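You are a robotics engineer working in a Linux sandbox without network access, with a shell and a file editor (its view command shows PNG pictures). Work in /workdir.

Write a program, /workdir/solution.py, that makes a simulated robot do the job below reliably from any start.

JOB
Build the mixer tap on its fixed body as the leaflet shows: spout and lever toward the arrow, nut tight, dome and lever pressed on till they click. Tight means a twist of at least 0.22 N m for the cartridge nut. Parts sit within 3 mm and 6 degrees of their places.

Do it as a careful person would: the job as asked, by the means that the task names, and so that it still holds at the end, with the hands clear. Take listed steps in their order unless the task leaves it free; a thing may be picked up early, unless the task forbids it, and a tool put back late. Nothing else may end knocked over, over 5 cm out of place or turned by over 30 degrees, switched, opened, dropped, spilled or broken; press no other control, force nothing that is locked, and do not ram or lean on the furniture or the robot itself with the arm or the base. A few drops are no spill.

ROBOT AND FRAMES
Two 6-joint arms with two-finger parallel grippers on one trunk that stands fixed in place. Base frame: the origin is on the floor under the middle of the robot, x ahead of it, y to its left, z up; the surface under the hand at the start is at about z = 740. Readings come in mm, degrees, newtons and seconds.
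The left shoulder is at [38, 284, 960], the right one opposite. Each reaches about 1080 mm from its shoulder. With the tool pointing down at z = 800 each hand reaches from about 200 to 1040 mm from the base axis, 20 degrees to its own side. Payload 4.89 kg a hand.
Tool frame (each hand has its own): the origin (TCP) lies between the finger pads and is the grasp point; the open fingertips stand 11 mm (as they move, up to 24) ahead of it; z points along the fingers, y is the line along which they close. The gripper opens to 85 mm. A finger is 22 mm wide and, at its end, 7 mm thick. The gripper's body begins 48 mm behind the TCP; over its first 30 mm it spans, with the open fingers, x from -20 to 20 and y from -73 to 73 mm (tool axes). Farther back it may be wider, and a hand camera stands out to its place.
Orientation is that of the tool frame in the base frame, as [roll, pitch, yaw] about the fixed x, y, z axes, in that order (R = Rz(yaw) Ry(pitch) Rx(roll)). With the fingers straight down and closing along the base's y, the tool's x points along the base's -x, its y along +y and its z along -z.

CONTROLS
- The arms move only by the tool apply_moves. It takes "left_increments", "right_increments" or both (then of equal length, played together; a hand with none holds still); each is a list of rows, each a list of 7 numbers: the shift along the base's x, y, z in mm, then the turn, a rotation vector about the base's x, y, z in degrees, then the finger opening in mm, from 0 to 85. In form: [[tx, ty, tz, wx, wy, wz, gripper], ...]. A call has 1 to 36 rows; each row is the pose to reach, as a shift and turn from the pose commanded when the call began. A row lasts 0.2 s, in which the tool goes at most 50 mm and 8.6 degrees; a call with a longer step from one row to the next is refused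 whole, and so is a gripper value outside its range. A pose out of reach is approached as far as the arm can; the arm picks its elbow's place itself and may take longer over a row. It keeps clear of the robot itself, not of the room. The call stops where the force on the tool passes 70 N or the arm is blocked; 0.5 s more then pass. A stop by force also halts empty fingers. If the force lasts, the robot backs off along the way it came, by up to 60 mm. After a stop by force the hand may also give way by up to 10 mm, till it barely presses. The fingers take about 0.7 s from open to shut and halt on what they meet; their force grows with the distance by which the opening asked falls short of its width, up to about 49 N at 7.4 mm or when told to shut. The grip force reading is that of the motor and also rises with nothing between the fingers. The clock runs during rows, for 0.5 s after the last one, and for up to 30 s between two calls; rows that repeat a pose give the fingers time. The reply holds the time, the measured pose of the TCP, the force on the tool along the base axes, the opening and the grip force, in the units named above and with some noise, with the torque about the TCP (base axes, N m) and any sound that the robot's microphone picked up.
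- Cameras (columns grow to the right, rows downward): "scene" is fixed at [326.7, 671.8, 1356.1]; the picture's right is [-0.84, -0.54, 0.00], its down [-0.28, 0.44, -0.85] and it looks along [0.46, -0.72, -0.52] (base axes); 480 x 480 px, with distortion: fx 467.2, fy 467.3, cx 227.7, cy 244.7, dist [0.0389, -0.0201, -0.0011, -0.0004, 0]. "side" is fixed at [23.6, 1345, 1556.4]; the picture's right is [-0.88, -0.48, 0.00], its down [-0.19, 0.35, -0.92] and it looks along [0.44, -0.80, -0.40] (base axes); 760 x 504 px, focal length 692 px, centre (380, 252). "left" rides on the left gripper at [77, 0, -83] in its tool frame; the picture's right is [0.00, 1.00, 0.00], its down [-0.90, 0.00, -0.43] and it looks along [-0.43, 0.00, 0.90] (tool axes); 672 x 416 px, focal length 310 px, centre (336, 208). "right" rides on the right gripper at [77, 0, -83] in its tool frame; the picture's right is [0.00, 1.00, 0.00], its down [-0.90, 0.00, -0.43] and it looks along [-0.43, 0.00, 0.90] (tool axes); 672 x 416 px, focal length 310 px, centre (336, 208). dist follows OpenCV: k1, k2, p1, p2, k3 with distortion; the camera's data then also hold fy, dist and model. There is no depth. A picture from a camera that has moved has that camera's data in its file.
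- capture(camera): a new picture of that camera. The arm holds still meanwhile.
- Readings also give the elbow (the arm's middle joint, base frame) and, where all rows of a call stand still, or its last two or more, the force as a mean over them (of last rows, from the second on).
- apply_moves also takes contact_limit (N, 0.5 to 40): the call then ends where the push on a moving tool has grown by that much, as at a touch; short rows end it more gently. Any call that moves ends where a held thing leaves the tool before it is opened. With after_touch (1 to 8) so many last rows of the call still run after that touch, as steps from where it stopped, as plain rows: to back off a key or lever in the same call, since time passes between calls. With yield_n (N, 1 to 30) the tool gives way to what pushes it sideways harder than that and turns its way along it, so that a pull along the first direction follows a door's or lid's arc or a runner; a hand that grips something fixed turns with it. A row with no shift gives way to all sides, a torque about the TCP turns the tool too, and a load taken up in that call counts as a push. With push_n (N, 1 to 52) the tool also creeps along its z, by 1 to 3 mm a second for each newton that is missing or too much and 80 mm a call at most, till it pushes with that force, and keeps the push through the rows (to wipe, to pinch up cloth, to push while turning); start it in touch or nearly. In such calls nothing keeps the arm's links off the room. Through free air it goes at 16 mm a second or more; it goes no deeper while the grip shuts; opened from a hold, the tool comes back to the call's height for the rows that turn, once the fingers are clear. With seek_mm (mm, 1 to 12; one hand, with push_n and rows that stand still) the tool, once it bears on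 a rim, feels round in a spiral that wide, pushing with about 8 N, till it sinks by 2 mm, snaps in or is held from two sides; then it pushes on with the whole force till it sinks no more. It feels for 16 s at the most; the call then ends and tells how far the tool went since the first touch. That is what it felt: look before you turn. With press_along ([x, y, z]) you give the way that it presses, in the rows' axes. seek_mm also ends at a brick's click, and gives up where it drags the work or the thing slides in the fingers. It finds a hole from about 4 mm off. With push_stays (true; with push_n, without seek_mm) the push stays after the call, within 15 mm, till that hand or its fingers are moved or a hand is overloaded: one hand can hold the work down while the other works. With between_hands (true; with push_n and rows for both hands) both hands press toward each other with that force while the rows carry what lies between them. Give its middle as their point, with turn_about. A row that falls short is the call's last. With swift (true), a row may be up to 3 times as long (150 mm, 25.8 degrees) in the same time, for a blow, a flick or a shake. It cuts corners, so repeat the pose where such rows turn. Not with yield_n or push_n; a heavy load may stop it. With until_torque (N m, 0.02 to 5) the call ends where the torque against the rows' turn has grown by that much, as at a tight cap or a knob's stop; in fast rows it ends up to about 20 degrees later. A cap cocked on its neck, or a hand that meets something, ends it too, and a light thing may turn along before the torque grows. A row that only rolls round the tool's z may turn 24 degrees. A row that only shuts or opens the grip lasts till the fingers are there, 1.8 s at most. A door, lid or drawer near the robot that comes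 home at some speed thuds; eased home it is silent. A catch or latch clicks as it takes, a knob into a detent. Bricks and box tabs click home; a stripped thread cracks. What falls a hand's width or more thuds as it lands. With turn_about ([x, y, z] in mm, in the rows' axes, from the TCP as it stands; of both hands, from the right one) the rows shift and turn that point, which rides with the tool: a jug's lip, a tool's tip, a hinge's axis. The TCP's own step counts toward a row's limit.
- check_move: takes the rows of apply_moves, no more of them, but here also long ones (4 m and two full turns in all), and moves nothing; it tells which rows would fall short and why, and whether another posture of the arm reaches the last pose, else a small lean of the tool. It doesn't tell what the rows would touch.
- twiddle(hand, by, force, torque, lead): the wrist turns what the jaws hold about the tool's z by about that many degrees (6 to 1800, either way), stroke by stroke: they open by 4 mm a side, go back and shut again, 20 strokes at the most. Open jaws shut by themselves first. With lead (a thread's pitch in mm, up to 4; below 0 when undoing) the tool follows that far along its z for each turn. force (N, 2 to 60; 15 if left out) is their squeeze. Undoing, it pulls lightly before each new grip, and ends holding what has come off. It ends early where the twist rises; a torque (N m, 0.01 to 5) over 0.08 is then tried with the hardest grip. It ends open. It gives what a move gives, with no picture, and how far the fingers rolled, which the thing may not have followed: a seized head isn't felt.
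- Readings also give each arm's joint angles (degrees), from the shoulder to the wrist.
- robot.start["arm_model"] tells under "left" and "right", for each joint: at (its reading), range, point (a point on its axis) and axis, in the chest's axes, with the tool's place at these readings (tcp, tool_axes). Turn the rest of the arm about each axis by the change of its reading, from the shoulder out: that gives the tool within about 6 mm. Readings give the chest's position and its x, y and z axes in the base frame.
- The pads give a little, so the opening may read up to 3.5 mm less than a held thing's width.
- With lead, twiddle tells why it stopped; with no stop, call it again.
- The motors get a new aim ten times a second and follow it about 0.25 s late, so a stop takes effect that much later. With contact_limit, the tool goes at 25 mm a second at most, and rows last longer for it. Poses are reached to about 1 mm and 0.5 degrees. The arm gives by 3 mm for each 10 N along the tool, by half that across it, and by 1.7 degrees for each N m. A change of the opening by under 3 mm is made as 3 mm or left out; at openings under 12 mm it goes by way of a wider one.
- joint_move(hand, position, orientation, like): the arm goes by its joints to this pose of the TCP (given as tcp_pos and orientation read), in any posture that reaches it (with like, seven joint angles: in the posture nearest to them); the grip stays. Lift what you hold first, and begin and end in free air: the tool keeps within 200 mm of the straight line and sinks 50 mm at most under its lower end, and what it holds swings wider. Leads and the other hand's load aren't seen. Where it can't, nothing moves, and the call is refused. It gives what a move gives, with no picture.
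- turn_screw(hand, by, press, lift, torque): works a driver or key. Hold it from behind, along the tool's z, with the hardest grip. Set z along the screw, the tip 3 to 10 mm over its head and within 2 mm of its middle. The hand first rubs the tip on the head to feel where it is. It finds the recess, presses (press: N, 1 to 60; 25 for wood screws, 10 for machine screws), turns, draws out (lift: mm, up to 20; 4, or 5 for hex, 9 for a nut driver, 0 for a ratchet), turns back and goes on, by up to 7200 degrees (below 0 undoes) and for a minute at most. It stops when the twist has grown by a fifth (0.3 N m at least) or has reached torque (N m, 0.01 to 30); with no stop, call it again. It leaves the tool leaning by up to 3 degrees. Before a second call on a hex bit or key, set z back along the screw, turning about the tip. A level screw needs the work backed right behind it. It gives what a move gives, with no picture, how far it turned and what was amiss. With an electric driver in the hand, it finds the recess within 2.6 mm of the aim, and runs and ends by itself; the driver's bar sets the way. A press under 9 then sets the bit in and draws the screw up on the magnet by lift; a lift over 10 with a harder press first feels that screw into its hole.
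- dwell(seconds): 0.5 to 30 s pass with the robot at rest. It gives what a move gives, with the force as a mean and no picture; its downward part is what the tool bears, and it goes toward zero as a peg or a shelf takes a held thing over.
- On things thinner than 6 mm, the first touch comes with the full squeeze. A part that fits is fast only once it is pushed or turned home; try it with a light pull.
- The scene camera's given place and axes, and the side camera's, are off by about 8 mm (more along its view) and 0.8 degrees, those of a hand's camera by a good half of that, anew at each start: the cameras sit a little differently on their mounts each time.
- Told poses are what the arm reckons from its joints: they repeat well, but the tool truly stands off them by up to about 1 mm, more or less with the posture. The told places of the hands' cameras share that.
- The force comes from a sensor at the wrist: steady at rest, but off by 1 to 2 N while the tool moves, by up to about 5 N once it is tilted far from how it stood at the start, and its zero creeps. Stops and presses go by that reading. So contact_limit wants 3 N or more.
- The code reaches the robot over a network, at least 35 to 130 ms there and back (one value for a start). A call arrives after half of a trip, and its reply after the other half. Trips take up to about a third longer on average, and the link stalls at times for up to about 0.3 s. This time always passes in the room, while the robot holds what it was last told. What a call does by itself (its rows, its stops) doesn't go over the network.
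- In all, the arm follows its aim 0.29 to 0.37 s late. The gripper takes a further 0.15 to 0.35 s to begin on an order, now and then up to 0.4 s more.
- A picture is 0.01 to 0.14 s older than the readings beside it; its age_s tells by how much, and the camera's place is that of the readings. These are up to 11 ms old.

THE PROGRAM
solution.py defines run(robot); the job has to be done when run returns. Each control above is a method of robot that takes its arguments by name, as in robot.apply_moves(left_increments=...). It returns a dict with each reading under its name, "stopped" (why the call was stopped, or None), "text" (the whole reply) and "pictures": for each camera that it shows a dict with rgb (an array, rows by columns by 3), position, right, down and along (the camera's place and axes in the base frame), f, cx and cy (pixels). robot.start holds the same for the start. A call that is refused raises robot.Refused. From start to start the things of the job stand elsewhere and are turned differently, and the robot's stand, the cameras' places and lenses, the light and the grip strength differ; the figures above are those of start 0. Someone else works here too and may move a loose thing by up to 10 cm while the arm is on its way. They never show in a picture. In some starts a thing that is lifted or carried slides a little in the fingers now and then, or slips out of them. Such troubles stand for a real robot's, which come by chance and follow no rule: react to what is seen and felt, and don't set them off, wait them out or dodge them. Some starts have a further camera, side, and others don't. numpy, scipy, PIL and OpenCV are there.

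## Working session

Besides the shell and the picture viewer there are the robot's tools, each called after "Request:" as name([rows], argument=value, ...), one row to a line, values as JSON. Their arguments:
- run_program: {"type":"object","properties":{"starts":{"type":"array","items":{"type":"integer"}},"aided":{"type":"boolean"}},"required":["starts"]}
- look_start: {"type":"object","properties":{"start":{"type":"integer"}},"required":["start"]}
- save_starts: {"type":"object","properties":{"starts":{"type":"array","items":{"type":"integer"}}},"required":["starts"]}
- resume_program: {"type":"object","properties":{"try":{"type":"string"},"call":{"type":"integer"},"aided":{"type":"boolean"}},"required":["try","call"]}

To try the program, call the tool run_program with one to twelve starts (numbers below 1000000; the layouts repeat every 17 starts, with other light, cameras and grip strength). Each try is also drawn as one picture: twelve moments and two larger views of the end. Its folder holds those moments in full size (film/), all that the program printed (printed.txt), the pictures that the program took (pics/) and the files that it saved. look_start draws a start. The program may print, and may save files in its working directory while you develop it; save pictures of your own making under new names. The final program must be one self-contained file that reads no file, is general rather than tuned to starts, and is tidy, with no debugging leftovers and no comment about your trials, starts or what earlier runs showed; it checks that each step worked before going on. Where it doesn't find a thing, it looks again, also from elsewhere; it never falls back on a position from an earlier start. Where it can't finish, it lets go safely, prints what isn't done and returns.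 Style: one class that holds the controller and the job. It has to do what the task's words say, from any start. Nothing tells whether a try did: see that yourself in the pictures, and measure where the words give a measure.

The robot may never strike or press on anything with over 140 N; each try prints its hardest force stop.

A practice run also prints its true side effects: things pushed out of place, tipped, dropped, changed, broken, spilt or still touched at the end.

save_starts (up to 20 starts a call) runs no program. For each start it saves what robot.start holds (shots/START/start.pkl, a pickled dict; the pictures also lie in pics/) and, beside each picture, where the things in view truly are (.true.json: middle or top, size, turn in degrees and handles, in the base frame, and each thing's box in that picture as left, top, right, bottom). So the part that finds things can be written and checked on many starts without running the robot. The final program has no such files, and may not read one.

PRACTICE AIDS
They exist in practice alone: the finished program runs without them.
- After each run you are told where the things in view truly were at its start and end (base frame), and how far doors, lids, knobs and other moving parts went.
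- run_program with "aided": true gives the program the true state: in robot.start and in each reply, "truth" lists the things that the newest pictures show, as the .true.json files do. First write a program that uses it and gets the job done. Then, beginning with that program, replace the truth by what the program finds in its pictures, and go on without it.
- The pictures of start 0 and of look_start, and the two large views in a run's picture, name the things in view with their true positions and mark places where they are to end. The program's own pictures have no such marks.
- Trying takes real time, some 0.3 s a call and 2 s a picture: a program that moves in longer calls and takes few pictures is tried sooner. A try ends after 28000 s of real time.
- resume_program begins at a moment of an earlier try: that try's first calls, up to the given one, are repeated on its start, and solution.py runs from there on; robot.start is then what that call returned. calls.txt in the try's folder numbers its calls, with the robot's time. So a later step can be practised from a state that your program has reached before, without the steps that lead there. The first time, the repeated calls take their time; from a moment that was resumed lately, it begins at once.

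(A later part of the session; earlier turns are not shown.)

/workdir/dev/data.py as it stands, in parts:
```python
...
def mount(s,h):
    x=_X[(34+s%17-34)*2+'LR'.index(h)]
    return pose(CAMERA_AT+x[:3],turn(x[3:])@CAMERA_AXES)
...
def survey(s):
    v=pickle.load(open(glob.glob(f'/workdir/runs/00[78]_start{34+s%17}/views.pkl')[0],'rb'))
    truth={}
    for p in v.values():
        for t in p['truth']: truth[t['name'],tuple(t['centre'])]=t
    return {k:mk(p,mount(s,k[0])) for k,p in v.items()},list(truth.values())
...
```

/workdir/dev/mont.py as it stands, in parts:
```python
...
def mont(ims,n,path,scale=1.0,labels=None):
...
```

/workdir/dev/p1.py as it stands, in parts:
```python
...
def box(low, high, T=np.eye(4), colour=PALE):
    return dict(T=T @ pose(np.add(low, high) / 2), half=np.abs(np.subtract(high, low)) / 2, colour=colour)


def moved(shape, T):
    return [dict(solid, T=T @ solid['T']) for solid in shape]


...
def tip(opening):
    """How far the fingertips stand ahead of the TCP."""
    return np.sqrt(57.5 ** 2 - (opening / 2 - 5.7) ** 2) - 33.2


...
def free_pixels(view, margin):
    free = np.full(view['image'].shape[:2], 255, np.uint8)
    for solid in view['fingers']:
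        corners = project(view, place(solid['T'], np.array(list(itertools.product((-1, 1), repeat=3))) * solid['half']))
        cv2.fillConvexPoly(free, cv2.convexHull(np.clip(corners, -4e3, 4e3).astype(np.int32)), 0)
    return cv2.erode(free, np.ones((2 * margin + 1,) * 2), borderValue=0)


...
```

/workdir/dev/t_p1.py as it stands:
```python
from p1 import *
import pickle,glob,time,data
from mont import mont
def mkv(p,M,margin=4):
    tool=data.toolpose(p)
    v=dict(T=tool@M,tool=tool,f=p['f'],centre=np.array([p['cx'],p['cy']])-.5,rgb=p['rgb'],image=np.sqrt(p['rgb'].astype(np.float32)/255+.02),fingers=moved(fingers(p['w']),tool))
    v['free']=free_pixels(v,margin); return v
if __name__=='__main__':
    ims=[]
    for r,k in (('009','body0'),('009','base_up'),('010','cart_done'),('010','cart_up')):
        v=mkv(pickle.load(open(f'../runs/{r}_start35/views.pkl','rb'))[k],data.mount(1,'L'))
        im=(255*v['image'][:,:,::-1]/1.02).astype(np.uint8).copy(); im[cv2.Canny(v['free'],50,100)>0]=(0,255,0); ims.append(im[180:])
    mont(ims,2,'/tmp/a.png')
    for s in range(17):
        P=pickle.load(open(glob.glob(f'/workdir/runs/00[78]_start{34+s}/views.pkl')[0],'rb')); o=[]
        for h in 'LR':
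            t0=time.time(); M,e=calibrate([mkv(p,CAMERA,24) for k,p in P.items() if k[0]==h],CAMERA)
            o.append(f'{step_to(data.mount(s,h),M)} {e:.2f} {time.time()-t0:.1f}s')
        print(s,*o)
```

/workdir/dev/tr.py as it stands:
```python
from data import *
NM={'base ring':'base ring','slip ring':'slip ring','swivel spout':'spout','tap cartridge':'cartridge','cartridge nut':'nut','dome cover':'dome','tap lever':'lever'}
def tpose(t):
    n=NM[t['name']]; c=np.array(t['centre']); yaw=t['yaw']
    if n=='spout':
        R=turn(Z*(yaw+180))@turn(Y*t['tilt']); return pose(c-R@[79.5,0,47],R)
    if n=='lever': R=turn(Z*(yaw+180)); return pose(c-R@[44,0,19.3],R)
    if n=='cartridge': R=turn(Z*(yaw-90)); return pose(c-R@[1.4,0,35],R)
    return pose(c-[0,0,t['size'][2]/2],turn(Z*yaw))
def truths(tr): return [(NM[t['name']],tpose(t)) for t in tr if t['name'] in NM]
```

```bash
cd /workdir; cat dev/det.py; cat dev/t_det2.py; cat dev/t_leaf.py; cat dev/t_body.py; cat dev/t_peg.py; cat dev/mont.py; cat /tmp/v2.py
```

```text
from shapes import *
CELL, LEVEL = 2., 4.
CORNER, GRID = np.array([330., -520.]), (430, 720)

def ramp(v, a, b):
    return np.clip((v - a) / (b - a), 0, 1)

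def hues(rgb):
    r, g, b = np.moveaxis(np.log(cv2.GaussianBlur(rgb.astype(np.float32), (0, 0), .7) + 4), -1, 0)
    return np.stack([r - b, g - (r + b) / 2], -1)

def colour_maps(hue):
    a, b = hue[..., 0], hue[..., 1]
    return np.stack([ramp(a, -.14, -.27) * ramp(a, -.85, -.65), ramp(a, .2, .45) * ramp(b, .08, .16), ramp(a, -.6, -.85), ramp(b, -.2, -.35)], -1).astype(np.float32)

def height_slice(views, z):
    total, seen = np.zeros((*GRID, 6), np.float32), np.full(GRID, .3, np.float32)
    for view in views:
        R, eye = view['T'][:3, :3], view['T'][:3, 3]
        if eye[2] < z + 40: continue
        K = np.array([[view['f'], 0, view['centre'][0]], [0, view['f'], view['centre'][1]], [0, 0, 1]])
        H = K @ R.T @ np.c_[CELL * Y, CELL * X, np.r_[CORNER, z] - eye]
        def flat(image):
            return cv2.warpPerspective(image, H, GRID[::-1], flags=cv2.INTER_LINEAR | cv2.WARP_INVERSE_MAP)
        i, j = np.ogrid[:GRID[0], :GRID[1]]
        depth = (H[2, 0] * j + H[2, 1] * i + H[2, 2]).astype(np.float32)
        weight = (flat(view['free']) > 254) * (depth > 0) * np.minimum(1, 300 / np.maximum(depth, 1)) ** 3
        weight = cv2.erode(weight.astype(np.float32), np.ones((3, 3)))
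        image = flat(cv2.GaussianBlur(view['image'], (0, 0), max(.3, .3 * CELL * view['f'] / (eye[2] - z))))
        gx, gy = cv2.Sobel(image, -1, 0, 1, scale=.25), cv2.Sobel(image, -1, 1, 0, scale=.25)
        xx, yy, xy = (cv2.transform(a * b, np.ones((1, 3))) for a, b in ((gx, gx), (gy, gy), (gx, gy)))
        weight_e = weight / (xx + yy + .05 ** 2)
        total[..., :4] += flat(view['colours']) * weight[..., None]
        total[..., 4] += (xx - yy) * weight_e
        total[..., 5] += 2 * xy * weight_e
        seen += weight
    return cv2.GaussianBlur(total / seen[..., None], (0, 0), .6)

def thinned(rows, n):
    return rows[np.random.default_rng(0).permutation(len(rows))[:n]]

def template(solids):
    """colour marks (x, y, z, colour, weight) and top edges (x, y, z, direction)"""
    points, along = outline(solids, 1e4 * Z + X, 3)
    low, high = points.min(0) - 12, points.max(0) + 12
    cells = np.stack(np.meshgrid(*[np.arange(a, b, 2.) for a, b in zip(low, high)], indexing='ij'), -1)
    top, colour = np.full(cells.shape[:2], -1e3), np.full(cells.shape[:2], WOOD)
    for s in solids:
        z = np.where(distance([s], cells) < np.array(.1) + (s.get('colour') in (RED, BLUE)), cells[..., 2], -1e3).max(2)
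        colour[(z >= top) & (z > -1e3)], top = s.get('colour', PALE), np.maximum(top, z)
    from scipy.ndimage import distance_transform_edt
    away, (i, j) = distance_transform_edt(top == -1e3, return_indices=True)
    marks = np.dstack([cells[:, :, 0, :2], top[i, j], colour[i, j]])
    out = []
    for c in set(colour.ravel()) - {WOOD}:
        rows = marks[(away == 0) & (colour == c)]
        share = np.sqrt(len(rows))
        rows = thinned(rows, 48)
        out.append(np.c_[rows, np.full(len(rows), share / len(rows))])
    if out:
        out = np.vstack(out); out[:, 4] /= out[:, 4].sum()
        rows = thinned(marks[(away > 1.9) & (away < 5) & (marks[..., 3] != WOOD)], 48)
        out = np.vstack([out, np.c_[rows, np.full(len(rows), -.7 / len(rows))]])
    else: out = np.zeros((0, 5))
    keep = (distance(solids, points + 3 * Z) > 1) & ray_clear(points, 1e4 * Z, solids, STEPS) & (np.abs(along[:, 2]) < .7)
    return out, thinned(np.c_[points, np.arctan2(along[:, 1], along[:, 0])][keep], 72)

def scan(slices, pattern, yaws, cells):
    marks, edges = pattern
    points = np.vstack([marks[:, :3], edges[:, :3], edges[:, :3]])
    channel = np.r_[marks[:, 3], np.full(len(edges), 4), np.full(len(edges), 5)].astype(int)
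    maps = [slices(z).ravel() for z in np.round(points[:, 2] / LEVEL) * LEVEL]
    base = (cells[:, 0] * GRID[1] + cells[:, 1]) * 6
    best, best_yaw = np.full(len(cells), -9.), np.zeros(len(cells))
    for yaw in yaws:
        a = 2 * (edges[:, 3] + np.radians(yaw))
        weights = np.r_[marks[:, 4], -np.cos(a) / len(a), -np.sin(a) / len(a)].astype(np.float32)
        shift = np.round(points @ turn(yaw * Z).T / CELL).astype(int)
        offsets = (shift[:, 0] * GRID[1] + shift[:, 1]) * 6 + channel
        score = sum(w * m.take(base + o, mode='clip') for m, o, w in zip(maps, offsets, weights))
        best_yaw[score > best], best = yaw, np.maximum(best, score)
    return best, best_yaw

def search(slices, solids, yaws, cells, count, apart=12):
    if len(yaws) > 1:
        rough = scan(slices, template(solids[:1]), yaws[::len(yaws) // 6], cells)[0]
        cells = cells[np.argsort(-rough)[:1500]]
    best, best_yaw = scan(slices, template(solids), yaws, cells)
    found = []
    for _ in range(count):
        k = best.argmax()
        found.append((best[k], pose((*CORNER + cells[k] * CELL, 0), turn(best_yaw[k] * Z))))
        best[np.hypot(*(cells - cells[k]).T) < apart / CELL] = -9
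    return found
from t_det import *
YAWS={'lever':range(0,360,5),'spout':range(0,360,4),'peg':range(0,360,5),'cartridge':range(0,360,10)}
def best_views(views,solids,T,n=5):
    P=place(T,outline(solids,1e4*Z+X,10)[0]); sc=[]
    for v in views:
        f=(sample(v['free'],project(v,P)[None])>250).mean(); sc.append(f**3/np.linalg.norm(v['T'][:3,3]-T[:3,3]))
    return [views[i] for i in np.argsort(sc)[::-1][:n] if sc[i]>0]
for s in map(int,sys.argv[1:]):
    V,tr=survey(s); t0=time.time()
    for h in 'LR': prep([v for k,v in V.items() if k[0]==h])
    views=list(V.values()); slices=functools.cache(lambda z:height_slice(views,z))
    TT=truths(tr)+[('body',pose((*B[s][:2],778)))]
    for t in tr:
        if t['name']=='spout peg': R=turn(Z*(t['yaw']+90)); TT.append(('peg',pose(np.array(t['centre'])-R@[55,0,35],R)))
    line_=[]
    for name in LIES:
        if name in('leaflet','body'): continue
        cells=np.stack(np.meshgrid(np.arange(50,350,1),np.arange(60,650,1),indexing='ij'),-1).reshape(-1,2)
        cells=cells[cells.sum(1)%2==0]
        F=[]
        for L in LIES[name]: F+=[(sc,T@L) for sc,T in search(slices,moved(SH[name],L),YAWS.get(name,[0]),cells,4,20)]
        F.sort(key=lambda f:-f[0]); good=[];bad=[]
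        for sc,T in F[:4]:
            dbg=[]
            T,q,n=fit(best_views(views,SH[name],T),SH[name],T,[4,4,4,5,5,5] if name=='spout' else [3,3,.3,.3,.3,5],(5,3,2,1.5,1.5),dbg=dbg)
            d,Tt=min([(np.linalg.norm(T[:3,3]-t[:3,3]),t) for n,t in TT if n==name],key=lambda a:a[0])
            (good if d<5 else bad).append((q*sc,f'{sc:.1f}*{q:.2f}'+(f':{d:.1f}' if d<5 else '')+(f'/{np.linalg.norm(rotvec(T[:3,:3]@Tt[:3,:3].T)):.0f}' if name in YAWS and d<5 else '')))
            if name=='spout' and good and len(good)==1 and not bad: pickle.dump(T,open(f'/tmp/sp{s}.pkl','wb'))
        good.sort(reverse=True); bad.sort(reverse=True)
        line_.append(f"{name[:4]} {good[name=='slip ring'][1] if len(good)>(name=='slip ring') else 'MISS'} ({bad[0][1] if bad else ''})")
    print(s,' '.join(line_),f'{time.time()-t0:.0f}s',flush=True)
from t_det import *
ims=[]
for s in (0,8,13):
    V,tr=survey(s)
    for h in 'LR': prep([v for k,v in V.items() if k[0]==h])
    t=[t for t in tr if 'leaflet' in t['name']][0]; R=turn(Z*(t['yaw']+90)); T=pose(np.array(t['centre'])-R@[96.5,0,133],R)
    dbg=[]; T2,q,n=fit([V['L3'],V['R2']],SH['leaflet'],T,[.01]*6,(1,),dbg=dbg,gap=5); ims+=show(dbg,None,1,pad=60)
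    S=height_slice(list(V.values()),744); ims.append((np.clip(S[...,:3],0,1)*255).astype(np.uint8))
mont(ims,3,'/tmp/a.png',.9)
from data import *
import time
BODY=[tube(21,-83.4,0,17.8)]
def brass_seed(views):
    xs,ys=np.meshgrid(np.arange(600,900,2.),np.arange(0,400,2.),indexing='ij')
    S=0
    for v in views:
        im=np.log(v['rgb'].astype(np.float32)+6); ch=im[...,0]-im[...,2]; ch=np.clip((ch-np.median(ch)-.3)/.2,0,1)*(v['free']>0)
        for z in (800,820,840,856):
            S=S+sample(ch.astype(np.float32),project(v,np.stack([xs,ys,0*xs+z],-1)))
    S=cv2.GaussianBlur(S,(0,0),5); k=np.unravel_index(S.argmax(),S.shape); return xs[k],ys[k]
out={}
for s in range(17):
    V,tr=survey(s); L=[v for k,v in V.items() if k[0]=='L']
    x,y=brass_seed(L); t0=time.time(); dbg=[]
    T,q,n=fit(L,BODY,pose((x,y,858.4)),[5,5,2,.01,.01,.01],(6,4,3,2,1.5),dbg=dbg)
    per=[fit([v],BODY,T,[5,5,.01,.01,.01,.01],(2,1.5)) for v in L]
    D=np.array([p[0][:2,3]-T[:2,3] for p in per if p[2]>80])
    print(s,x,y,T[:3,3],round(q,2),n,round(time.time()-t0,2),D.std(0)); out[s]=T[:3,3]
    if s==1: show(dbg)
pickle.dump(out,open('body.pkl','wb'))
from tr import *
ims=[];lab=[]
for s in range(17):
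    V,tr=survey(s); pg=[t for t in tr if t['name']=='spout peg']; lf=[t for t in tr if 'leaflet' in t['name']]
    T=dict(truths(tr))
    print(s,[(t['centre'],t['yaw'],t['size']) for t in pg],[(t['centre'],t['yaw'],t['size'],t['tilt']) for t in lf],'sleeve',T['spout'][:3,3].round(),'hub',T['lever'][:2,3].round())
    if s in (3,7,8,10,11,12,13,16):
        for k in ('L0','L5'):
            v=V[k]; u=project(v,T['spout'][:3,3]).astype(int); x0=np.clip(u[0]-130,0,412); y0=np.clip(u[1]-130,0,156)
            ims.append(v['rgb'][y0:y0+260,x0:x0+260,::-1]); lab.append(f'{s} {k}')
mont(ims,6,'/tmp/a.png',1.25,lab)
import cv2,numpy as np
def mont(ims,n,path,scale=1.0,labels=None):
    ims=[cv2.resize(i,None,fx=scale,fy=scale,interpolation=cv2.INTER_CUBIC) if scale!=1 else i.copy() for i in ims]
    H=max(i.shape[0] for i in ims);W=max(i.shape[1] for i in ims)
    ims=[cv2.copyMakeBorder(i,0,H-i.shape[0],0,W-i.shape[1],cv2.BORDER_CONSTANT) for i in ims]
    if labels:
        for i,l in zip(ims,labels): cv2.putText(i,str(l),(4,16),0,0.55,(0,255,255),1,cv2.LINE_AA)
    while len(ims)%n: ims.append(np.zeros_like(ims[0]))
    cv2.imwrite(path,np.vstack([np.hstack(ims[i:i+n]) for i in range(0,len(ims),n)]))
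import sys; sys.path.insert(0,'/workdir/dev')
import pickle,glob
from mont import *
v=pickle.load(open(glob.glob(f'/workdir/runs/{sys.argv[1]}*/views.pkl')[0],'rb'))
ks=sys.argv[2].split(',') if sys.argv[2]!='all' else list(v)
x0,y0,x1,y1=[int(a) for a in sys.argv[3].split(',')] if len(sys.argv)>3 else (150,80,522,416)
mont([v[k]['rgb'][y0:y1,x0:x1,::-1] for k in ks],int(sys.argv[4]) if len(sys.argv)>4 else 4,'/tmp/a.png',float(sys.argv[5]) if len(sys.argv)>5 else 1.3,ks)
```

View /workdir/start0/pics/000_scene.png

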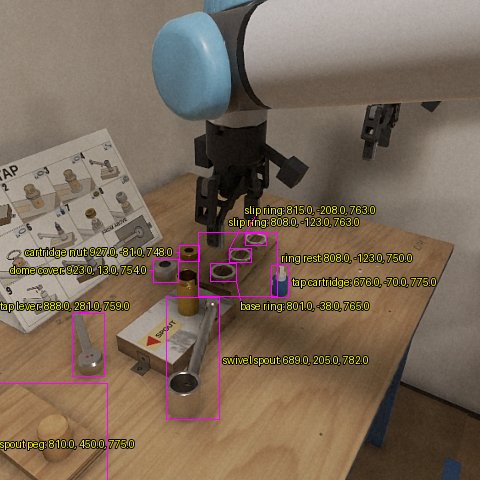

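```bash
cd /workdir; cat dev/mech0.py; cat dev/mech1.py; cat dev/t_geo3.py; ls runs; ls runs/013*; 
```

```text
def tip(w): return 11 + np.sqrt(57.5 ** 2 - (w / 2 - 5.7) ** 2) - 44.2
h = 'left'
def setup(robot):
    global b, out, body
    b = B(robot); out = {}; body = np.array([675., 220.])
    b.grip[h] = robot.start['left_gripper_width']
def rec(name):
    rep = b.snap(h)
    pic = dict(rep['pictures'][h]); pic['tcp'] = b.pose(h); pic['truth'] = rep.get('truth'); pic['w'] = b.last[h + '_gripper_width']
    out[name] = pic; pickle.dump(out, open('views.pkl', 'wb'))
    return {t['name']: (t['centre'], t['yaw'], t['tilt']) for t in rep.get('truth') or []}
def say(t):
    r = b.last
    print(t, r['left_tcp_pos'], r['left_orientation'], 'F', r['left_force'], 'M', r['left_wrist_torque'], 'w', r['left_gripper_width'], r['left_grasp_force'], (r['stopped'] or '')[:70], {k: v for k, v in r.items() if not k.startswith(('left', 'right', 'chest')) and k not in ('text', 'stopped', 'pictures', 'truth', 'time_s')})
def pick(name, xy, z, yaw, w0, w1, up=930):
    R = rz(yaw) @ DOWN
    b.go(h, [*xy, 950], R, grip=w0); b.go(h, [*xy, z + 45], R, hold=2); rec(name + '_hover')
    b.go(h, [*xy, z], R, hold=2); rec(name + '_down')
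    b.go(h, [*xy, z], R, grip=w1, hold=3); say(name + ' shut'); rec(name + '_shut')
    b.go(h, [*xy, up], R, hold=3); say('up'); rec(name + '_up')
def put(name, yaw, zover, zend, limit=5, up=930):
    R = rz(yaw) @ DOWN
    b.go(h, [*body, up], R); b.go(h, [*body, zover], R, hold=2); say('over'); rec(name + '_over')
    b.go(h, [*body, zend], R, step=5, contact_limit=limit); say('in'); rec(name + '_in')
def leave(name, w):
    R = b.pose(h)[1]
    b.go(h, b.pose(h)[0], R, grip=w, hold=3)
    b.go(h, [*body, 950], R, hold=2); print(rec(name + '_done'))
def run(robot):
    setup(robot)
    p0, R = b.pose(h); w = robot.start['left_gripper_width']
    b.grip[h] = w - 4 if robot.start['left_grasp_force'] < 45 else 0
    z0 = p0[2]; depth = 14
    if abs(w - 56) < .5: z0 -= 30; depth = 16
    for ax in (0, 1):
        for d in (0.8, -0.8, 1.4, -1.4, 2.2, -2.2):
            t = body + R[:2, ax] * d
            b.go(h, [*t, z0 + 2], R); b.go(h, [*t, z0], R); log = []
            for k in range(3):
                b.go(h, [*t, z0 - depth], R, step=3, contact_limit=6)
                p = b.pose(h)[0]; log.append((round(p[2] - z0, 1), np.round((p[:2] - body) @ R[:2, :2], 1).tolist(), np.round(np.array(b.last['left_force']) @ R, 1).tolist()))
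                if not b.last['stopped']: break
            print(ax, d, str(log).replace('np.float64', ''))
            b.go(h, [*b.pose(h)[0][:2], z0 + 2], R, step=5)
        rec(f'after{ax}')
from t_geo2 import *
for k in v:
    for t in v[k]['truth'] or []:
        if t['name']=='dome cover' and k[:3] in('nut','dom','sli','rca'): print(k,t['centre'])
ims=[side('dome1',(923,13),yr=(715,790),xr=(-35,35)),top('dome1',(923,13),768,35),side('nut1',(923,13),yr=(715,790),xr=(-35,35)),top('cal0',(923,13),768,35)]
mont(ims,4,'/tmp/b.png')
a=np.radians(110); e=np.array([np.cos(a),np.sin(a),0])
s1=plane(V('sp1'),[689,205,0],-e,[0,0,1],(-120,120),(725,850),4)
a=np.radians(149); e=np.array([np.cos(a),np.sin(a),0])
s2=plane(V('lev1'),[888,281,0],e,[0,0,1],(-80,80),(725,800),6)
s3=plane(V('cal9'),[774.85,120.55,774],[0,1,0],[-1,0,0],(-75,130),(-70,70),4.6)
s4=plane(V('lev2'),[888,281,770],e,np.cross([0,0,1],e),(-80,80),(-35,35),6)
mont([s1,s2,s3,s4],2,'/tmp/a.png')
a,b=cv2.imread('/tmp/a.png'),cv2.imread('/tmp/b.png'); w=min(a.shape[1],b.shape[1])
cv2.imwrite('/tmp/a.png',np.vstack([a[:,:w],b[:,:w]]))
002_start0
003_start0
005_start0
006_start0
007_start34
007_start35
007_start36
007_start37
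007_start38
007_start39
007_start40
007_start41
007_start42
008_start43
008_start44
008_start45
008_start46
008_start47
008_start48
008_start49
008_start50
009_start35
010_start35
011_start35
012_start35
013_start35
014_start35
015_start35
016_start35
017_start35
018_start35
calls.txt
film
film.png
pics
printed.txt
solution.py
views.pkl
```

```bash
cd /workdir/dev; cat > t_lay.py <<'EOF'
from tr import *
B=pickle.load(open('body.pkl','rb'))
for s in range(17):
    V,tr=survey(s)
    print(s,'body',B[s][:2].round(),' '.join(f"{n[:5]}({T[0,3]:.0f},{T[1,3]:.0f},{T[2,3]:.0f}"+(f";{np.degrees(np.arctan2(T[1,0],T[0,0])):.0f}" if n in('spout','lever','cartridge') else '')+(f";t{np.degrees(np.arccos(T[2,2])):.0f}" if n=='spout' else '')+')' for n,T in sorted(truths(tr),key=lambda a:a[0])), ' '.join(f"{t['name'][-4:]}({t['centre'][0]:.0f},{t['centre'][1]:.0f};{t['yaw']:.0f})" for t in tr if t['name'] not in NM))
EOF
python t_lay.py; sed -n 1,200p shapes.py | head -80; cat ../runs/013_start35/solution.py | tail -60
```

```text
0 body [774. 120.] base (801,-38,761) cartr(675,-71,740;49) dome(923,13,740) lever(850,304,740;-31) nut(927,-81,740) slip (808,-123,761) slip (815,-208,761) spout(661,283,742;-70;t5) rest(808,-123;-85)  peg(810,450;-90) flet(1119,108;-88)
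1 body [675. 219.] base (571,41,761) cartr(692,64,740;-18) dome(793,89,740) lever(871,295,740;-174) nut(786,-84,740) slip (541,-39,761) slip (511,-118,761) spout(508,326,741;3;t1) rest(541,-39;-111)  peg(710,550;-90) flet(1022,173;-92)
2 body [724. 219.] base (633,75,761) cartr(886,-75,740;178) dome(854,48,740) lever(874,390,740;-80) nut(873,181,740) slip (659,-6,761) slip (685,-87,761) spout(672,411,748;-123;t18) rest(659,-6;-72)  peg(760,550;-90) flet(1076,253;-87)
3 body [776. 170.] base (711,4,761) cartr(805,-280,740;-147) dome(887,-22,740) lever(690,359,740;-175) nut(923,238,740) slip (721,-81,761) slip (732,-165,761) spout(656,245,748;-76;t18) rest(721,-81;-83)  peg(810,500;-90) flet(1121,145;-86)
4 body [725. 220.] base (681,25,761) cartr(920,83,740;160) dome(828,64,740) lever(920,276,740;108) nut(837,186,740) slip (656,-56,761) slip (632,-138,761) spout(632,465,742;-74;t4) rest(656,-56;-107)  peg(760,550;-90) flet(1087,237;-90)
5 body [724.  70.] base (714,-107,761) cartr(902,135,740;-148) dome(881,8,740) lever(929,255,740;174) nut(883,-125,740) slip (728,-191,761) slip (742,-275,761) spout(634,307,742;-42;t5) rest(728,-191;-81)  peg(760,400;-90) flet(1078,78;-91)
6 body [778.  69.] base (684,-101,761) cartr(876,-78,740;-90) dome(873,-182,740) lever(936,168,740;119) nut(826,-269,740) slip (705,-184,761) slip (726,-266,761) spout(784,273,748;-156;t18) rest(705,-184;-76)  peg(810,400;-90) flet(1119,21;-93)
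7 body [725. 119.] base (704,-61,761) cartr(859,63,740;63) dome(903,-195,740) lever(884,281,740;-121) nut(557,-6,740) slip (718,-145,761) slip (732,-229,761) spout(557,433,748;-18;t18) rest(718,-145;-81)  peg(696,451;-107) flet(1073,106;-92)
8 body [725. 120.] base (623,-25,761) cartr(867,33,740;-69) dome(860,-64,740) lever(856,204,740;74) nut(799,-209,740) slip (658,-102,761) slip (693,-180,761) spout(734,289,748;135;t18) rest(658,-102;-65)  peg(760,450;-90) flet(1083,147;-90)
9 body [726. 171.] base (651,9,761) cartr(753,346,740;19) dome(779,-78,740) lever(914,313,740;109) nut(731,-299,740) slip (662,-75,761) slip (674,-160,761) spout(595,255,748;-75;t18) rest(662,-75;-82)  peg(760,500;-90) flet(979,45;-95)
10 body [673. 220.] base (555,61,761) cartr(742,88,740;142) dome(879,-185,740) lever(766,446,740;169) nut(723,-110,740) slip (540,-23,761) slip (524,-106,761) spout(713,702,745;-96;t11) rest(540,-23;-101)  peg(688,580;-109) flet(1008,203;-90)
11 body [774. 120.] base (628,-53,761) cartr(637,208,740;-101) dome(908,-149,740) lever(931,355,740;-153) nut(612,116,740) slip (676,-123,761) slip (724,-193,761) spout(682,278,748;176;t18) rest(676,-123;-56)  peg(688,389;-70) flet(1100,3;-89)
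12 body [675. 219.] base (665,57,761) cartr(802,-154,740;-149) dome(817,110,740) lever(797,201,740;75) nut(832,-11,740) slip (676,-27,761) slip (687,-111,761) spout(694,589,745;-98;t10) rest(676,-27;-82)  peg(690,463;-113) flet(1017,229;-87)
13 body [725. 219.] base (581,105,761) cartr(823,54,740;55) dome(853,-80,740) lever(784,441,740;-67) nut(831,232,740) slip (611,26,761) slip (641,-54,761) spout(769,599,760;-17;t2) rest(611,26;-69)  peg(823,582;-107) flet(1071,187;-93)
14 body [777. 121.] base (668,-35,761) cartr(898,-4,740;13) dome(844,-134,740) lever(820,319,740;12) nut(926,115,740) slip (700,-113,761) slip (732,-192,761) spout(777,499,760;-4;t2) rest(700,-113;-68)  peg(833,495;-93) flet(1136,102;-90)
15 body [775. 219.] base (702,80,761) cartr(920,132,740;-75) dome(969,-10,740) lever(786,453,740;-151) nut(859,-176,740) slip (672,1,761) slip (642,-79,761) spout(723,582,760;-5;t2) rest(672,1;-111)  peg(779,577;-95) flet(1101,288;-94)
16 body [775. 221.] base (654,27,761) cartr(693,176,740;111) dome(885,-170,740) lever(916,394,740;-122) nut(818,58,740) slip (671,-56,761) slip (688,-140,761) spout(786,662,760;-95;t22) rest(671,-56;-79)  peg(875,570;-86) flet(1071,279;-90)
from vis import *
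TABLE = 740.
PALE, BRASS, BLUE, RED, WOOD = range(5)
def tip(width):
    return np.sqrt(57.5 ** 2 - (width / 2 - 5.7) ** 2) - 33.2
def fingers(width):
    t, out = tip(width), []
    for s in (1, -1):
        out.append(box((-11, s * width / 2, t - 37.5), (11, s * (width / 2 + 7), t)))
    return out
def ring(r, bore, h, c, ci):
    return lathe([(r - c, 0), (r, c), (r, h - c), (r - c, h)], [(bore + ci, 0), (bore, ci), (bore, h - ci), (bore + ci, h)])
def col(s, c): return dict(s, colour=c)
SH = {
 'body': [col(lathe([(21, 0), (21, 79), (20.2, 80)], [(18.2, 45), (18.2, 80)]), BRASS)],
 'base ring': [ring(28.5, 21.4, 8, .6, .8)],
 'slip ring': [ring(26.5, 21.4, 4, .3, .6)],
 'spout': [ring(26.5, 21.5, 50, .7, .9), lathe([(11, 0), (11, 151)], T=pose((26, 0, 20), turn(67 * Y))), lathe([(13.5, 57), (13.5, 90), (11, 92)], T=pose((172, 0, 0)))],
 'cartridge': [col(lathe([(17, 0), (17.5, .5), (17.5, 38)]), BLUE), lathe([(11, 38), (11, 51), (10, 52)]), box((-4.5, -4.5, 52), (4.5, 4.5, 70)), box((17, -2.6, 25.5), (20.2, 2.6, 36))],
 'nut': [col(lathe([(24, 0), (24.4, .4), (24.4, 15.6), (24, 16)], [(21, 0), (21, 12.5), (11.8, 12.5), (11.8, 16)], sides=12), BRASS)],
 'dome': [lathe([(28, 0), (28, 18), (26, 23.5), (13.5, 28)], [(25, 0), (25, 21), (13.5, 21), (13.5, 28)])],
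 'lever': [lathe([(21.8, 0), (21.8, 19), (19, 24.5)]), box((0, -8, -7), (92, 8, 0), pose((19, 0, 25), turn(-9 * Y)))] + [col(lathe([(2.7, 24.5), (2.7, 24.6)], T=pose((0, y, 0))), c) for y, c in ((4, RED), (-4, BLUE))],
 'block': [box((-70, -65, -38), (130, 65, 0)), col(box((104, -9, 0), (118, 9, .2)), RED)],
 'leaflet': [box((0, -210, -3), (70, 210, 0), pose(axes=turn(-63 * Y)))],
 'peg': [col(lathe([(20, 18), (20, 69), (19, 70)]), WOOD), col(box((-45, -45, 0), (155, 45, 18)), WOOD)],
}
        if R is None: R = R0
        if grip is not None: s.grip[h] = grip
        d = np.array(p, float) - p0
        w = Rot.from_matrix(R @ R0.T).as_rotvec(degrees=True)
        n = max(1, int(np.ceil(max(np.linalg.norm(d) / step, np.linalg.norm(w) / turn))))
        n = min(n, 36 - hold)
        rows = [[*(d * k / n), *(w * k / n), s.grip[h]] for k in range(1, n + 1)]
        rows += [rows[-1]] * hold
        s.last = s.r.apply_moves(**{h + '_increments': [[float(v) for v in r] for r in rows]}, **kw)
        return s.last
    def cam_go(s, h, campos, R):
        return s.go(h, np.array(campos) - R @ CAM, R)
    def snap(s, c):
        rep = s.r.capture(camera=c)
        return rep

def tip(w): return 11 + np.sqrt(57.5 ** 2 - (w / 2 - 5.7) ** 2) - 44.2
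h = 'left'
def setup(robot):
    global b, out, body
    b = B(robot); out = {}; body = np.array([675., 220.])
    b.grip[h] = robot.start['left_gripper_width']
def rec(name):
    rep = b.snap(h)
    pic = dict(rep['pictures'][h]); pic['tcp'] = b.pose(h); pic['truth'] = rep.get('truth'); pic['w'] = b.last[h + '_gripper_width']
    out[name] = pic; pickle.dump(out, open('views.pkl', 'wb'))
    return {t['name']: (t['centre'], t['yaw'], t['tilt']) for t in rep.get('truth') or []}
def say(t):
    r = b.last
    print(t, r['left_tcp_pos'], r['left_orientation'], 'F', r['left_force'], 'M', r['left_wrist_torque'], 'w', r['left_gripper_width'], r['left_grasp_force'], (r['stopped'] or '')[:70], {k: v for k, v in r.items() if not k.startswith(('left', 'right', 'chest')) and k not in ('text', 'stopped', 'pictures', 'truth', 'time_s')})
def pick(name, xy, z, yaw, w0, w1, up=930):
    R = rz(yaw) @ DOWN
    b.go(h, [*xy, 950], R, grip=w0); b.go(h, [*xy, z + 45], R, hold=2); rec(name + '_hover')
    b.go(h, [*xy, z], R, hold=2); rec(name + '_down')
    b.go(h, [*xy, z], R, grip=w1, hold=3); say(name + ' shut'); rec(name + '_shut')
    b.go(h, [*xy, up], R, hold=3); say('up'); rec(name + '_up')
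def put(name, yaw, zover, zend, limit=5, up=930):
    R = rz(yaw) @ DOWN
    b.go(h, [*body, up], R); b.go(h, [*body, zover], R, hold=2); say('over'); rec(name + '_over')
    b.go(h, [*body, zend], R, step=5, contact_limit=limit); say('in'); rec(name + '_in')
def leave(name, w):
    R = b.pose(h)[1]
    b.go(h, b.pose(h)[0], R, grip=w, hold=3)
    b.go(h, [*body, 950], R, hold=2); print(rec(name + '_done'))
def press(n, rows=8):
    b.last = b.r.apply_moves(left_increments=[[0, 0, 0, 0, 0, 0, b.grip[h]]] * rows, push_n=n); say(f'press {n}')
def run(robot):
    setup(robot)
    b.go(h, [*body, 950], DOWN)
    pick('dome', (793, 89), 740 + 4 + 20, 60, 72, 0, 950)
    put('dome', 0, 892 + 24 + 2, 865, up=950)
    for n in (8, 14, 20, 28, 40): press(n)
    rec('dome_pressed')
    leave('dome', 72)
    a = np.radians(186); hub = np.array([827, 290]) - 44 * np.array([np.cos(a), np.sin(a)])
    pick('lever', hub, 740 + 4 + 22, 6, 66, 0, 950)
    put('lever', -90, 892 + 26 + 4, 885, up=950)
    for n in (8, 14, 20, 28, 40): press(n)
    rec('lever_pressed')
    leave('lever', 66)
```

```bash
cd /workdir; python /tmp/v2.py 008_start43 L0,L1,L3,R2 0,0,672,416 2 1.2
```

```text
(no output)
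```

View /tmp/a.png

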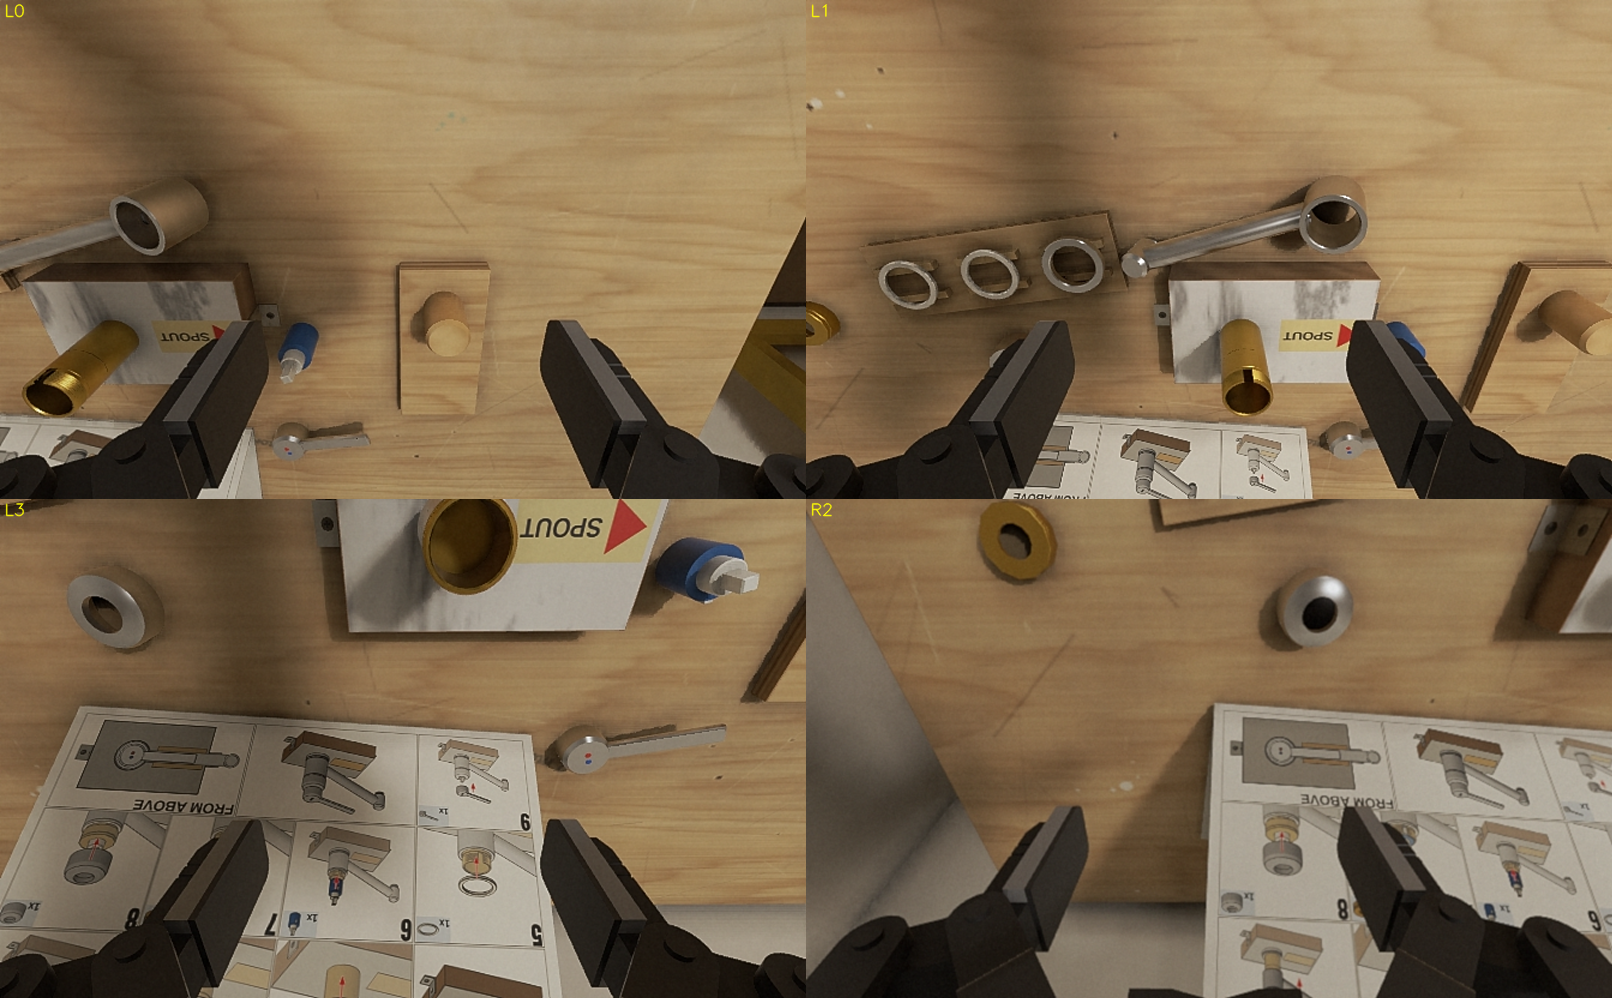

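```bash
cd /workdir; python - <<'EOF'
import pickle,numpy as np
s=pickle.load(open('shots/0/start.pkl','rb'))
for h in('left','right'):
    m=s['arm_model'][h]
    print(h,m if not isinstance(m,dict) else {k:v for k,v in m.items()})
print([k for k in s])
EOF
for r in 010 011 012 013; do echo == $r; cut -c1-330 runs/${r}_start35/printed.txt | grep -v '^{' | tail -22; done; grep -n twiddle runs/01[12]_start35/solution.py
```

```text
left {'at': [9.25, 15.77, 0.0, 86.97, 102.76, 90.01, 9.21], 'range': [[-170.0, 170.0], [-95.0, 112.0], [0.0, 0.0], [2.0, 164.0], [-66.0, 273.0], [-170.0, 170.0], [-175.0, 175.0]], 'point': [[60.0, 420.0, 0.0], [37.8, 283.8, 0.0], [37.8, 283.8, 0.0], [172.9, 394.5, 409.0], [550.3, 333.1, 322.6], [529.8, 207.7, 322.6], [628.6, 191.7, 222.6]], 'axis': [[0.0, 0.0, -1.0], [0.1607, 0.987, 0.0], [0.0, 0.0, 0.0], [0.1607, 0.987, 0.0], [-0.1607, -0.987, 0.0], [0.987, -0.1607, 0.0004], [-0.0004, -0.0002, 1.0]], 'slides': [False, False, False, False, False, False, False], 'tcp': [628.6, 191.7, 80.6], 'tool_axes': [[-1.0, 0.0007, -0.0004], [0.0007, 1.0, 0.0002], [0.0004, 0.0002, -1.0]]}
right {'at': [6.83, 5.91, 0.0, 98.5, 104.5, 90.18, 6.84], 'range': [[-170.0, 170.0], [-95.0, 112.0], [0.0, 0.0], [2.0, 164.0], [-66.0, 273.0], [-170.0, 170.0], [-175.0, 175.0]], 'point': [[60.0, -420.0, 0.0], [43.6, -283.0, 0.0], [43.6, -283.0, 0.0], [102.6, -407.8, 422.7], [479.6, -362.7, 325.2], [464.5, -236.6, 325.2], [564.0, -225.0, 225.3]], 'axis': [[0.0, 0.0, 1.0], [-0.1189, 0.9929, 0.0], [0.0, 0.0, 0.0], [-0.1189, 0.9929, 0.0], [0.1189, -0.9929, 0.0], [-0.9929, -0.1189, -0.0014], [0.0018, -0.003, -1.0]], 'slides': [False, False, False, False, False, False, False], 'tcp': [564.2, -225.5, 83.3], 'tool_axes': [[-1.0, 0.0002, -0.0018], [0.0002, 1.0, -0.003], [0.0018, -0.003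, -1.0]]}
['stopped', 'text', 'time_s', 'left_tcp_pos', 'left_orientation', 'left_force', 'left_wrist_torque', 'left_gripper_width', 'left_grasp_force', 'left_joint angles', 'left_elbow', 'right_tcp_pos', 'right_orientation', 'right_force', 'right_wrist_torque', 'right_gripper_width', 'right_grasp_force', 'right_joint angles', 'right_elbow', 'chest position', 'chest axes', 'pictures', 'arm_model']
== 010
spout shut [508.5, 326.0, 782.0] [-179.5, 0.1, -177.1] F [-0.8, 0.2, 1.0] M [-0.04, -0.08, 0.01] w 52.8 49.2  {}
up [508.2, 325.9, 929.4] [179.9, 0.0, -176.6] F [0.4, 0.7, -3.2] M [-0.11, 0.2, -0.01] w 52.8 48.7  {}
over [674.6, 219.5, 904.9] [179.7, 0.2, -89.6] F [0.3, 0.1, -2.2] M [-0.18, 0.02, 0.0] w 52.8 49.9  {}
in [675.3, 219.9, 831.8] [-179.9, 0.3, -90.1] F [0.7, 0.4, -1.7] M [-0.17, 0.07, 0.02] w 52.8 49.0 stopped in row 17 (left hand): the force on the tool changed by as muc {'stopped in row 17 (left hand)': "the force on the tool changed by as much as was asked; the commanded pose now lies on the row's line, as far along as the too
slip2 shut [511.3, -118.2, 778.4] [179.8, 0.1, -111.2] F [0.2, -0.1, 0.7] M [0.01, 0.02, -0.01] w 52.8 19.2  {}
up [511.0, -117.8, 930.2] [-179.8, 0.0, -110.8] F [0.2, 0.1, -0.2] M [0.0, 0.02, -0.01] w 52.8 21.5  {}
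over [674.1, 219.4, 879.2] [-179.6, 0.1, -110.9] F [0.3, 0.1, 0.6] M [-0.01, 0.05, 0.0] w 52.8 21.3  {}
in [675.5, 220.0, 863.8] [179.7, -0.1, -110.9] F [0.3, 0.1, 0.5] M [-0.01, 0.02, 0.0] w 52.8 21.2  {}
cart shut [693.0, 64.1, 817.8] [-179.9, -0.1, -107.8] F [0.7, 0.1, 0.7] M [0.0, 0.1, 0.01] w 8.9 49.7  {}
up [692.9, 63.9, 960.1] [-179.9, -0.1, -108.3] F [0.1, -0.5, -0.5] M [0.07, 0.0, -0.01] w 8.9 49.9  {}
over [675.7, 220.2, 940.7] [179.9, 0.0, 89.8] F [0.2, -0.3, 0.2] M [0.05, 0.03, 0.01] w 8.9 49.3  {}
in [675.4, 220.1, 918.4] [179.9, 0.0, 89.8] F [0.5, -0.1, 0.0] M [-0.04, 0.07, 0.02] w 8.9 49.5 stopped in row 7 (left hand): the force on the tool changed by as much {'stopped in row 7 (left hand)': "the force on the tool changed by as much as was asked; the commanded pose now lies on the row's line, as far along as the tool go
== 011
shut [675.6, 219.9, 918.6] [180.0, 0.1, 90.1] F [0.0, -0.3, 0.9] M [0.06, 0.0, -0.07] w 8.9 49.9  {}
push [675.1, 220.0, 918.6] [179.7, 0.1, 90.2] F [1.8, -0.4, 4.7] M [0.01, -0.06, -0.05] w 8.9 50.4  {}
push [674.8, 219.9, 917.7] [180.0, 0.1, 89.7] F [1.8, -0.2, 8.0] M [-0.03, -0.06, 0.0] w 8.9 50.2  {}
push [674.9, 219.8, 914.6] [-179.9, -0.1, 90.2] F [0.1, -2.0, 8.9] M [-0.06, 0.09, 0.0] w 8.9 49.5  {}
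push [675.0, 219.8, 914.1] [-179.9, -0.2, 90.2] F [-0.6, -1.6, 13.6] M [-0.07, 0.15, 0.0] w 8.9 49.0  {}
push [675.2, 219.9, 909.6] [179.8, 0.0, 89.7] F [-0.6, -1.5, 13.9] M [-0.05, 0.08, 0.0] w 8.9 49.9  {}
== 012
right_gripper_width: 85.1
right_grasp_force: 0.0
right_joint angles: [-22.6, -10.7, 0.0, 116.4, 105.8, 89.9, -22.6]
right_elbow: [-9.9, -382.9, 1378.1]
chest position: [0.1, 0.1, 959.9]
chest axes: [[1.0, 0.0, 0.0], [0.0, 1.0, 0.0], [0.0, 0.0, 1.0]]
stops so far: 1, the hardest at 79 N
fingers rolled: 720.0
strokes: 6
([675.0, 220.0, 859.0], -180.0, 0)
tw [674.4, 219.8, 874.7] [179.1, -0.6, 177.8] F [0.5, -0.2, 0.3] M [0.03, 0.07, -0.01] w 71.6 0.0 the twist at the wrist rose to the torque asked for {'stops so far': '1, the hardest at 79 N', 'fingers rolled': 704.0, 'strokes': 7}
time_s: 287.6
left_tcp_pos: [674.4, 219.8, 874.7]
left_orientation: [179.1, -0.6, 177.8]
left_force:
([675.0, 220.0, 856.0], 176.0, 0)
tw [674.5, 219.9, 874.8] [179.3, -0.6, 175.3] F [0.2, 0.1, 0.2] M [0.0, 0.03, 0.0] w 71.6 0.1 the twist at the wrist rose to the torque asked for {'stops so far': '1, the hardest at 79 N', 'fingers rolled': 0.0, 'strokes': 2}
time_s: 301.0
left_tcp_pos: [674.5, 219.9, 874.8]
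left_orientation: [179.3, -0.6, 175.3]
left_force:
([675.0, 220.0, 856.0], 175.0, 0)
== 013
dome shut [793.1, 88.8, 764.6] [179.9, 0.1, -120.0] F [-0.3, 0.6, 3.1] M [-0.09, -0.02, 0.0] w 56.1 49.2  {'stops so far': '1, the hardest at 79 N'}
up [792.6, 89.1, 949.8] [179.8, 0.1, -120.0] F [0.5, -0.4, -0.5] M [0.07, 0.07, 0.0] w 56.1 49.8  {'stops so far': '1, the hardest at 79 N'}
over [675.1, 220.1, 918.1] [-179.7, 0.1, 179.9] F [0.0, 0.2, 0.2] M [-0.03, 0.0, 0.01] w 56.1 49.4  {'stops so far': '1, the hardest at 79 N'}
in [675.0, 219.8, 870.1] [-179.8, 0.0, 179.9] F [-0.1, -0.4, 1.1] M [0.03, -0.02, 0.0] w 56.1 48.4 stopped in row 12 (left hand): the force on the tool changed by as muc {'stops so far': '1, the hardest at 79 N', 'stopped in row 12 (left hand)': "the force on the tool changed by as much as was asked; the commanded pose now lies 
press 8 [675.1, 219.7, 869.9] [-179.8, 0.1, 179.9] F [-1.7, 0.1, 9.3] M [0.05, 0.02, 0.01] w 56.1 49.4  {'stops so far': '1, the hardest at 79 N'}
press 14 [675.1, 219.6, 869.8] [-179.8, 0.1, 179.9] F [-2.9, 0.3, 13.8] M [0.07, 0.05, 0.01] w 56.1 49.8  {'stops so far': '1, the hardest at 79 N'}
press 20 [674.6, 219.9, 869.0] [-179.8, 0.1, 180.0] F [-4.1, 0.9, 20.1] M [0.07, 0.16, 0.02] w 56.1 49.8  {'heard': 'snap', 'stops so far': '1, the hardest at 79 N'}
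press 28 [676.0, 219.9, 862.0] [-179.9, 0.4, -179.9] F [-3.6, 2.8, 23.7] M [0.07, 0.11, 0.07] w 56.1 47.9  {'stops so far': '1, the hardest at 79 N'}
press 40 [677.0, 219.9, 843.5] [179.7, 0.6, -179.9] F [-3.3, 1.8, 36.5] M [0.28, -0.02, 0.06] w 55.4 46.3  {'stops so far': '1, the hardest at 79 N'}
lever shut [870.9, 294.6, 766.3] [-179.9, -0.1, -173.9] F [0.2, 0.1, 0.8] M [-0.03, 0.05, -0.01] w 43.6 48.9  {'stops so far': '1, the hardest at 79 N'}
up [870.6, 294.6, 949.9] [-179.9, -0.1, -173.9] F [0.2, -0.1, -1.1] M [0.02, 0.02, -0.02] w 43.6 49.6  {'stops so far': '1, the hardest at 79 N'}
over [675.1, 219.8, 922.0] [-180.0, 0.3, 90.1] F [-0.2, 0.4, -0.5] M [-0.08, -0.03, 0.01] w 43.6 49.1  {'stops so far': '1, the hardest at 79 N'}
in [675.1, 219.9, 902.4] [-179.7, -0.2, 89.6] F [0.1, 0.0, 1.5] M [-0.01, 0.02, -0.01] w 43.6 48.9 stopped in row 7 (left hand): the force on the tool changed by as much {'stops so far': '1, the hardest at 79 N', 'stopped in row 7 (left hand)': "the force on the tool changed by as much as was asked; the commanded pose now lies o
press 8 [675.1, 219.9, 902.3] [-179.7, -0.2, 89.6] F [-0.7, 0.6, 5.3] M [-0.04, 0.08, 0.0] w 43.6 49.2  {'stops so far': '1, the hardest at 79 N'}
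press 14 [675.1, 219.8, 902.2] [-179.7, -0.2, 89.6] F [-2.2, 0.9, 11.8] M [-0.02, 0.13, 0.01] w 43.6 49.5  {'stops so far': '1, the hardest at 79 N'}
press 20 [675.1, 219.8, 902.2] [-179.8, -0.2, 89.7] F [-4.4, 1.3, 20.2] M [0.0, 0.18, 0.01] w 43.6 49.4  {'stops so far': '1, the hardest at 79 N'}
press 28 [675.0, 219.9, 901.0] [-179.8, -0.2, 89.7] F [-6.3, 1.5, 25.0] M [0.01, 0.23, 0.02] w 43.6 49.6  {'heard': 'snap', 'stops so far': '1, the hardest at 79 N'}
press 40 [675.0, 219.4, 894.6] [179.9, -0.1, 89.7] F [-5.1, -0.1, 36.3] M [-0.01, 0.29, 0.02] w 43.6 48.3  {'stops so far': '1, the hardest at 79 N'}
runs/012_start35/solution.py:72:        b.last = robot.twiddle(hand=h, by=720, force=20, torque=0.35, lead=1.5); say('tw'); print(b.last['text'][:100] if k else b.last['text']); print(rec(f'tw{k}')['cartridge nut'])
```

```bash
cd /workdir/dev; cat > t_mask.py <<'EOF'
from t_p1 import *
import p1
def fingers2(opening):
    y, z = opening / 2, tip(opening)
    return [box((-x, side * (y + y0), z - back), (x, side * (y + y1), z - front))
            for x, y0, y1, front, back in ((11, 0, 7, 0, 37.5), (8, 7, 13, 12, 42), (14, 1, 21, 40, 56), (19, -8, 31, 56, 90))
            for side in (1, -1)]
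ims=[]
for r,k in (('009','body0'),('009','base_up'),('010','cart_done'),('010','cart_up'),('013','lever_hover'),('013','lever_over')):
    p=pickle.load(open(f'../runs/{r}_start35/views.pkl','rb'))[k]
    v=mkv(p,data.mount(1,'L'),0)
    im=(255*v['image'][:,:,::-1]/1.02).astype(np.uint8).copy(); im[cv2.Canny(v['free'],50,100)>0]=(0,0,255)
    v['fingers']=moved(fingers2(p['w']),v['tool']); f=free_pixels(v,0); im[cv2.Canny(f,50,100)>0]=(0,255,0); ims.append(im[130:])
mont(ims,2,'/tmp/a.png')
EOF
python t_mask.py
```

```text
(no output)
```

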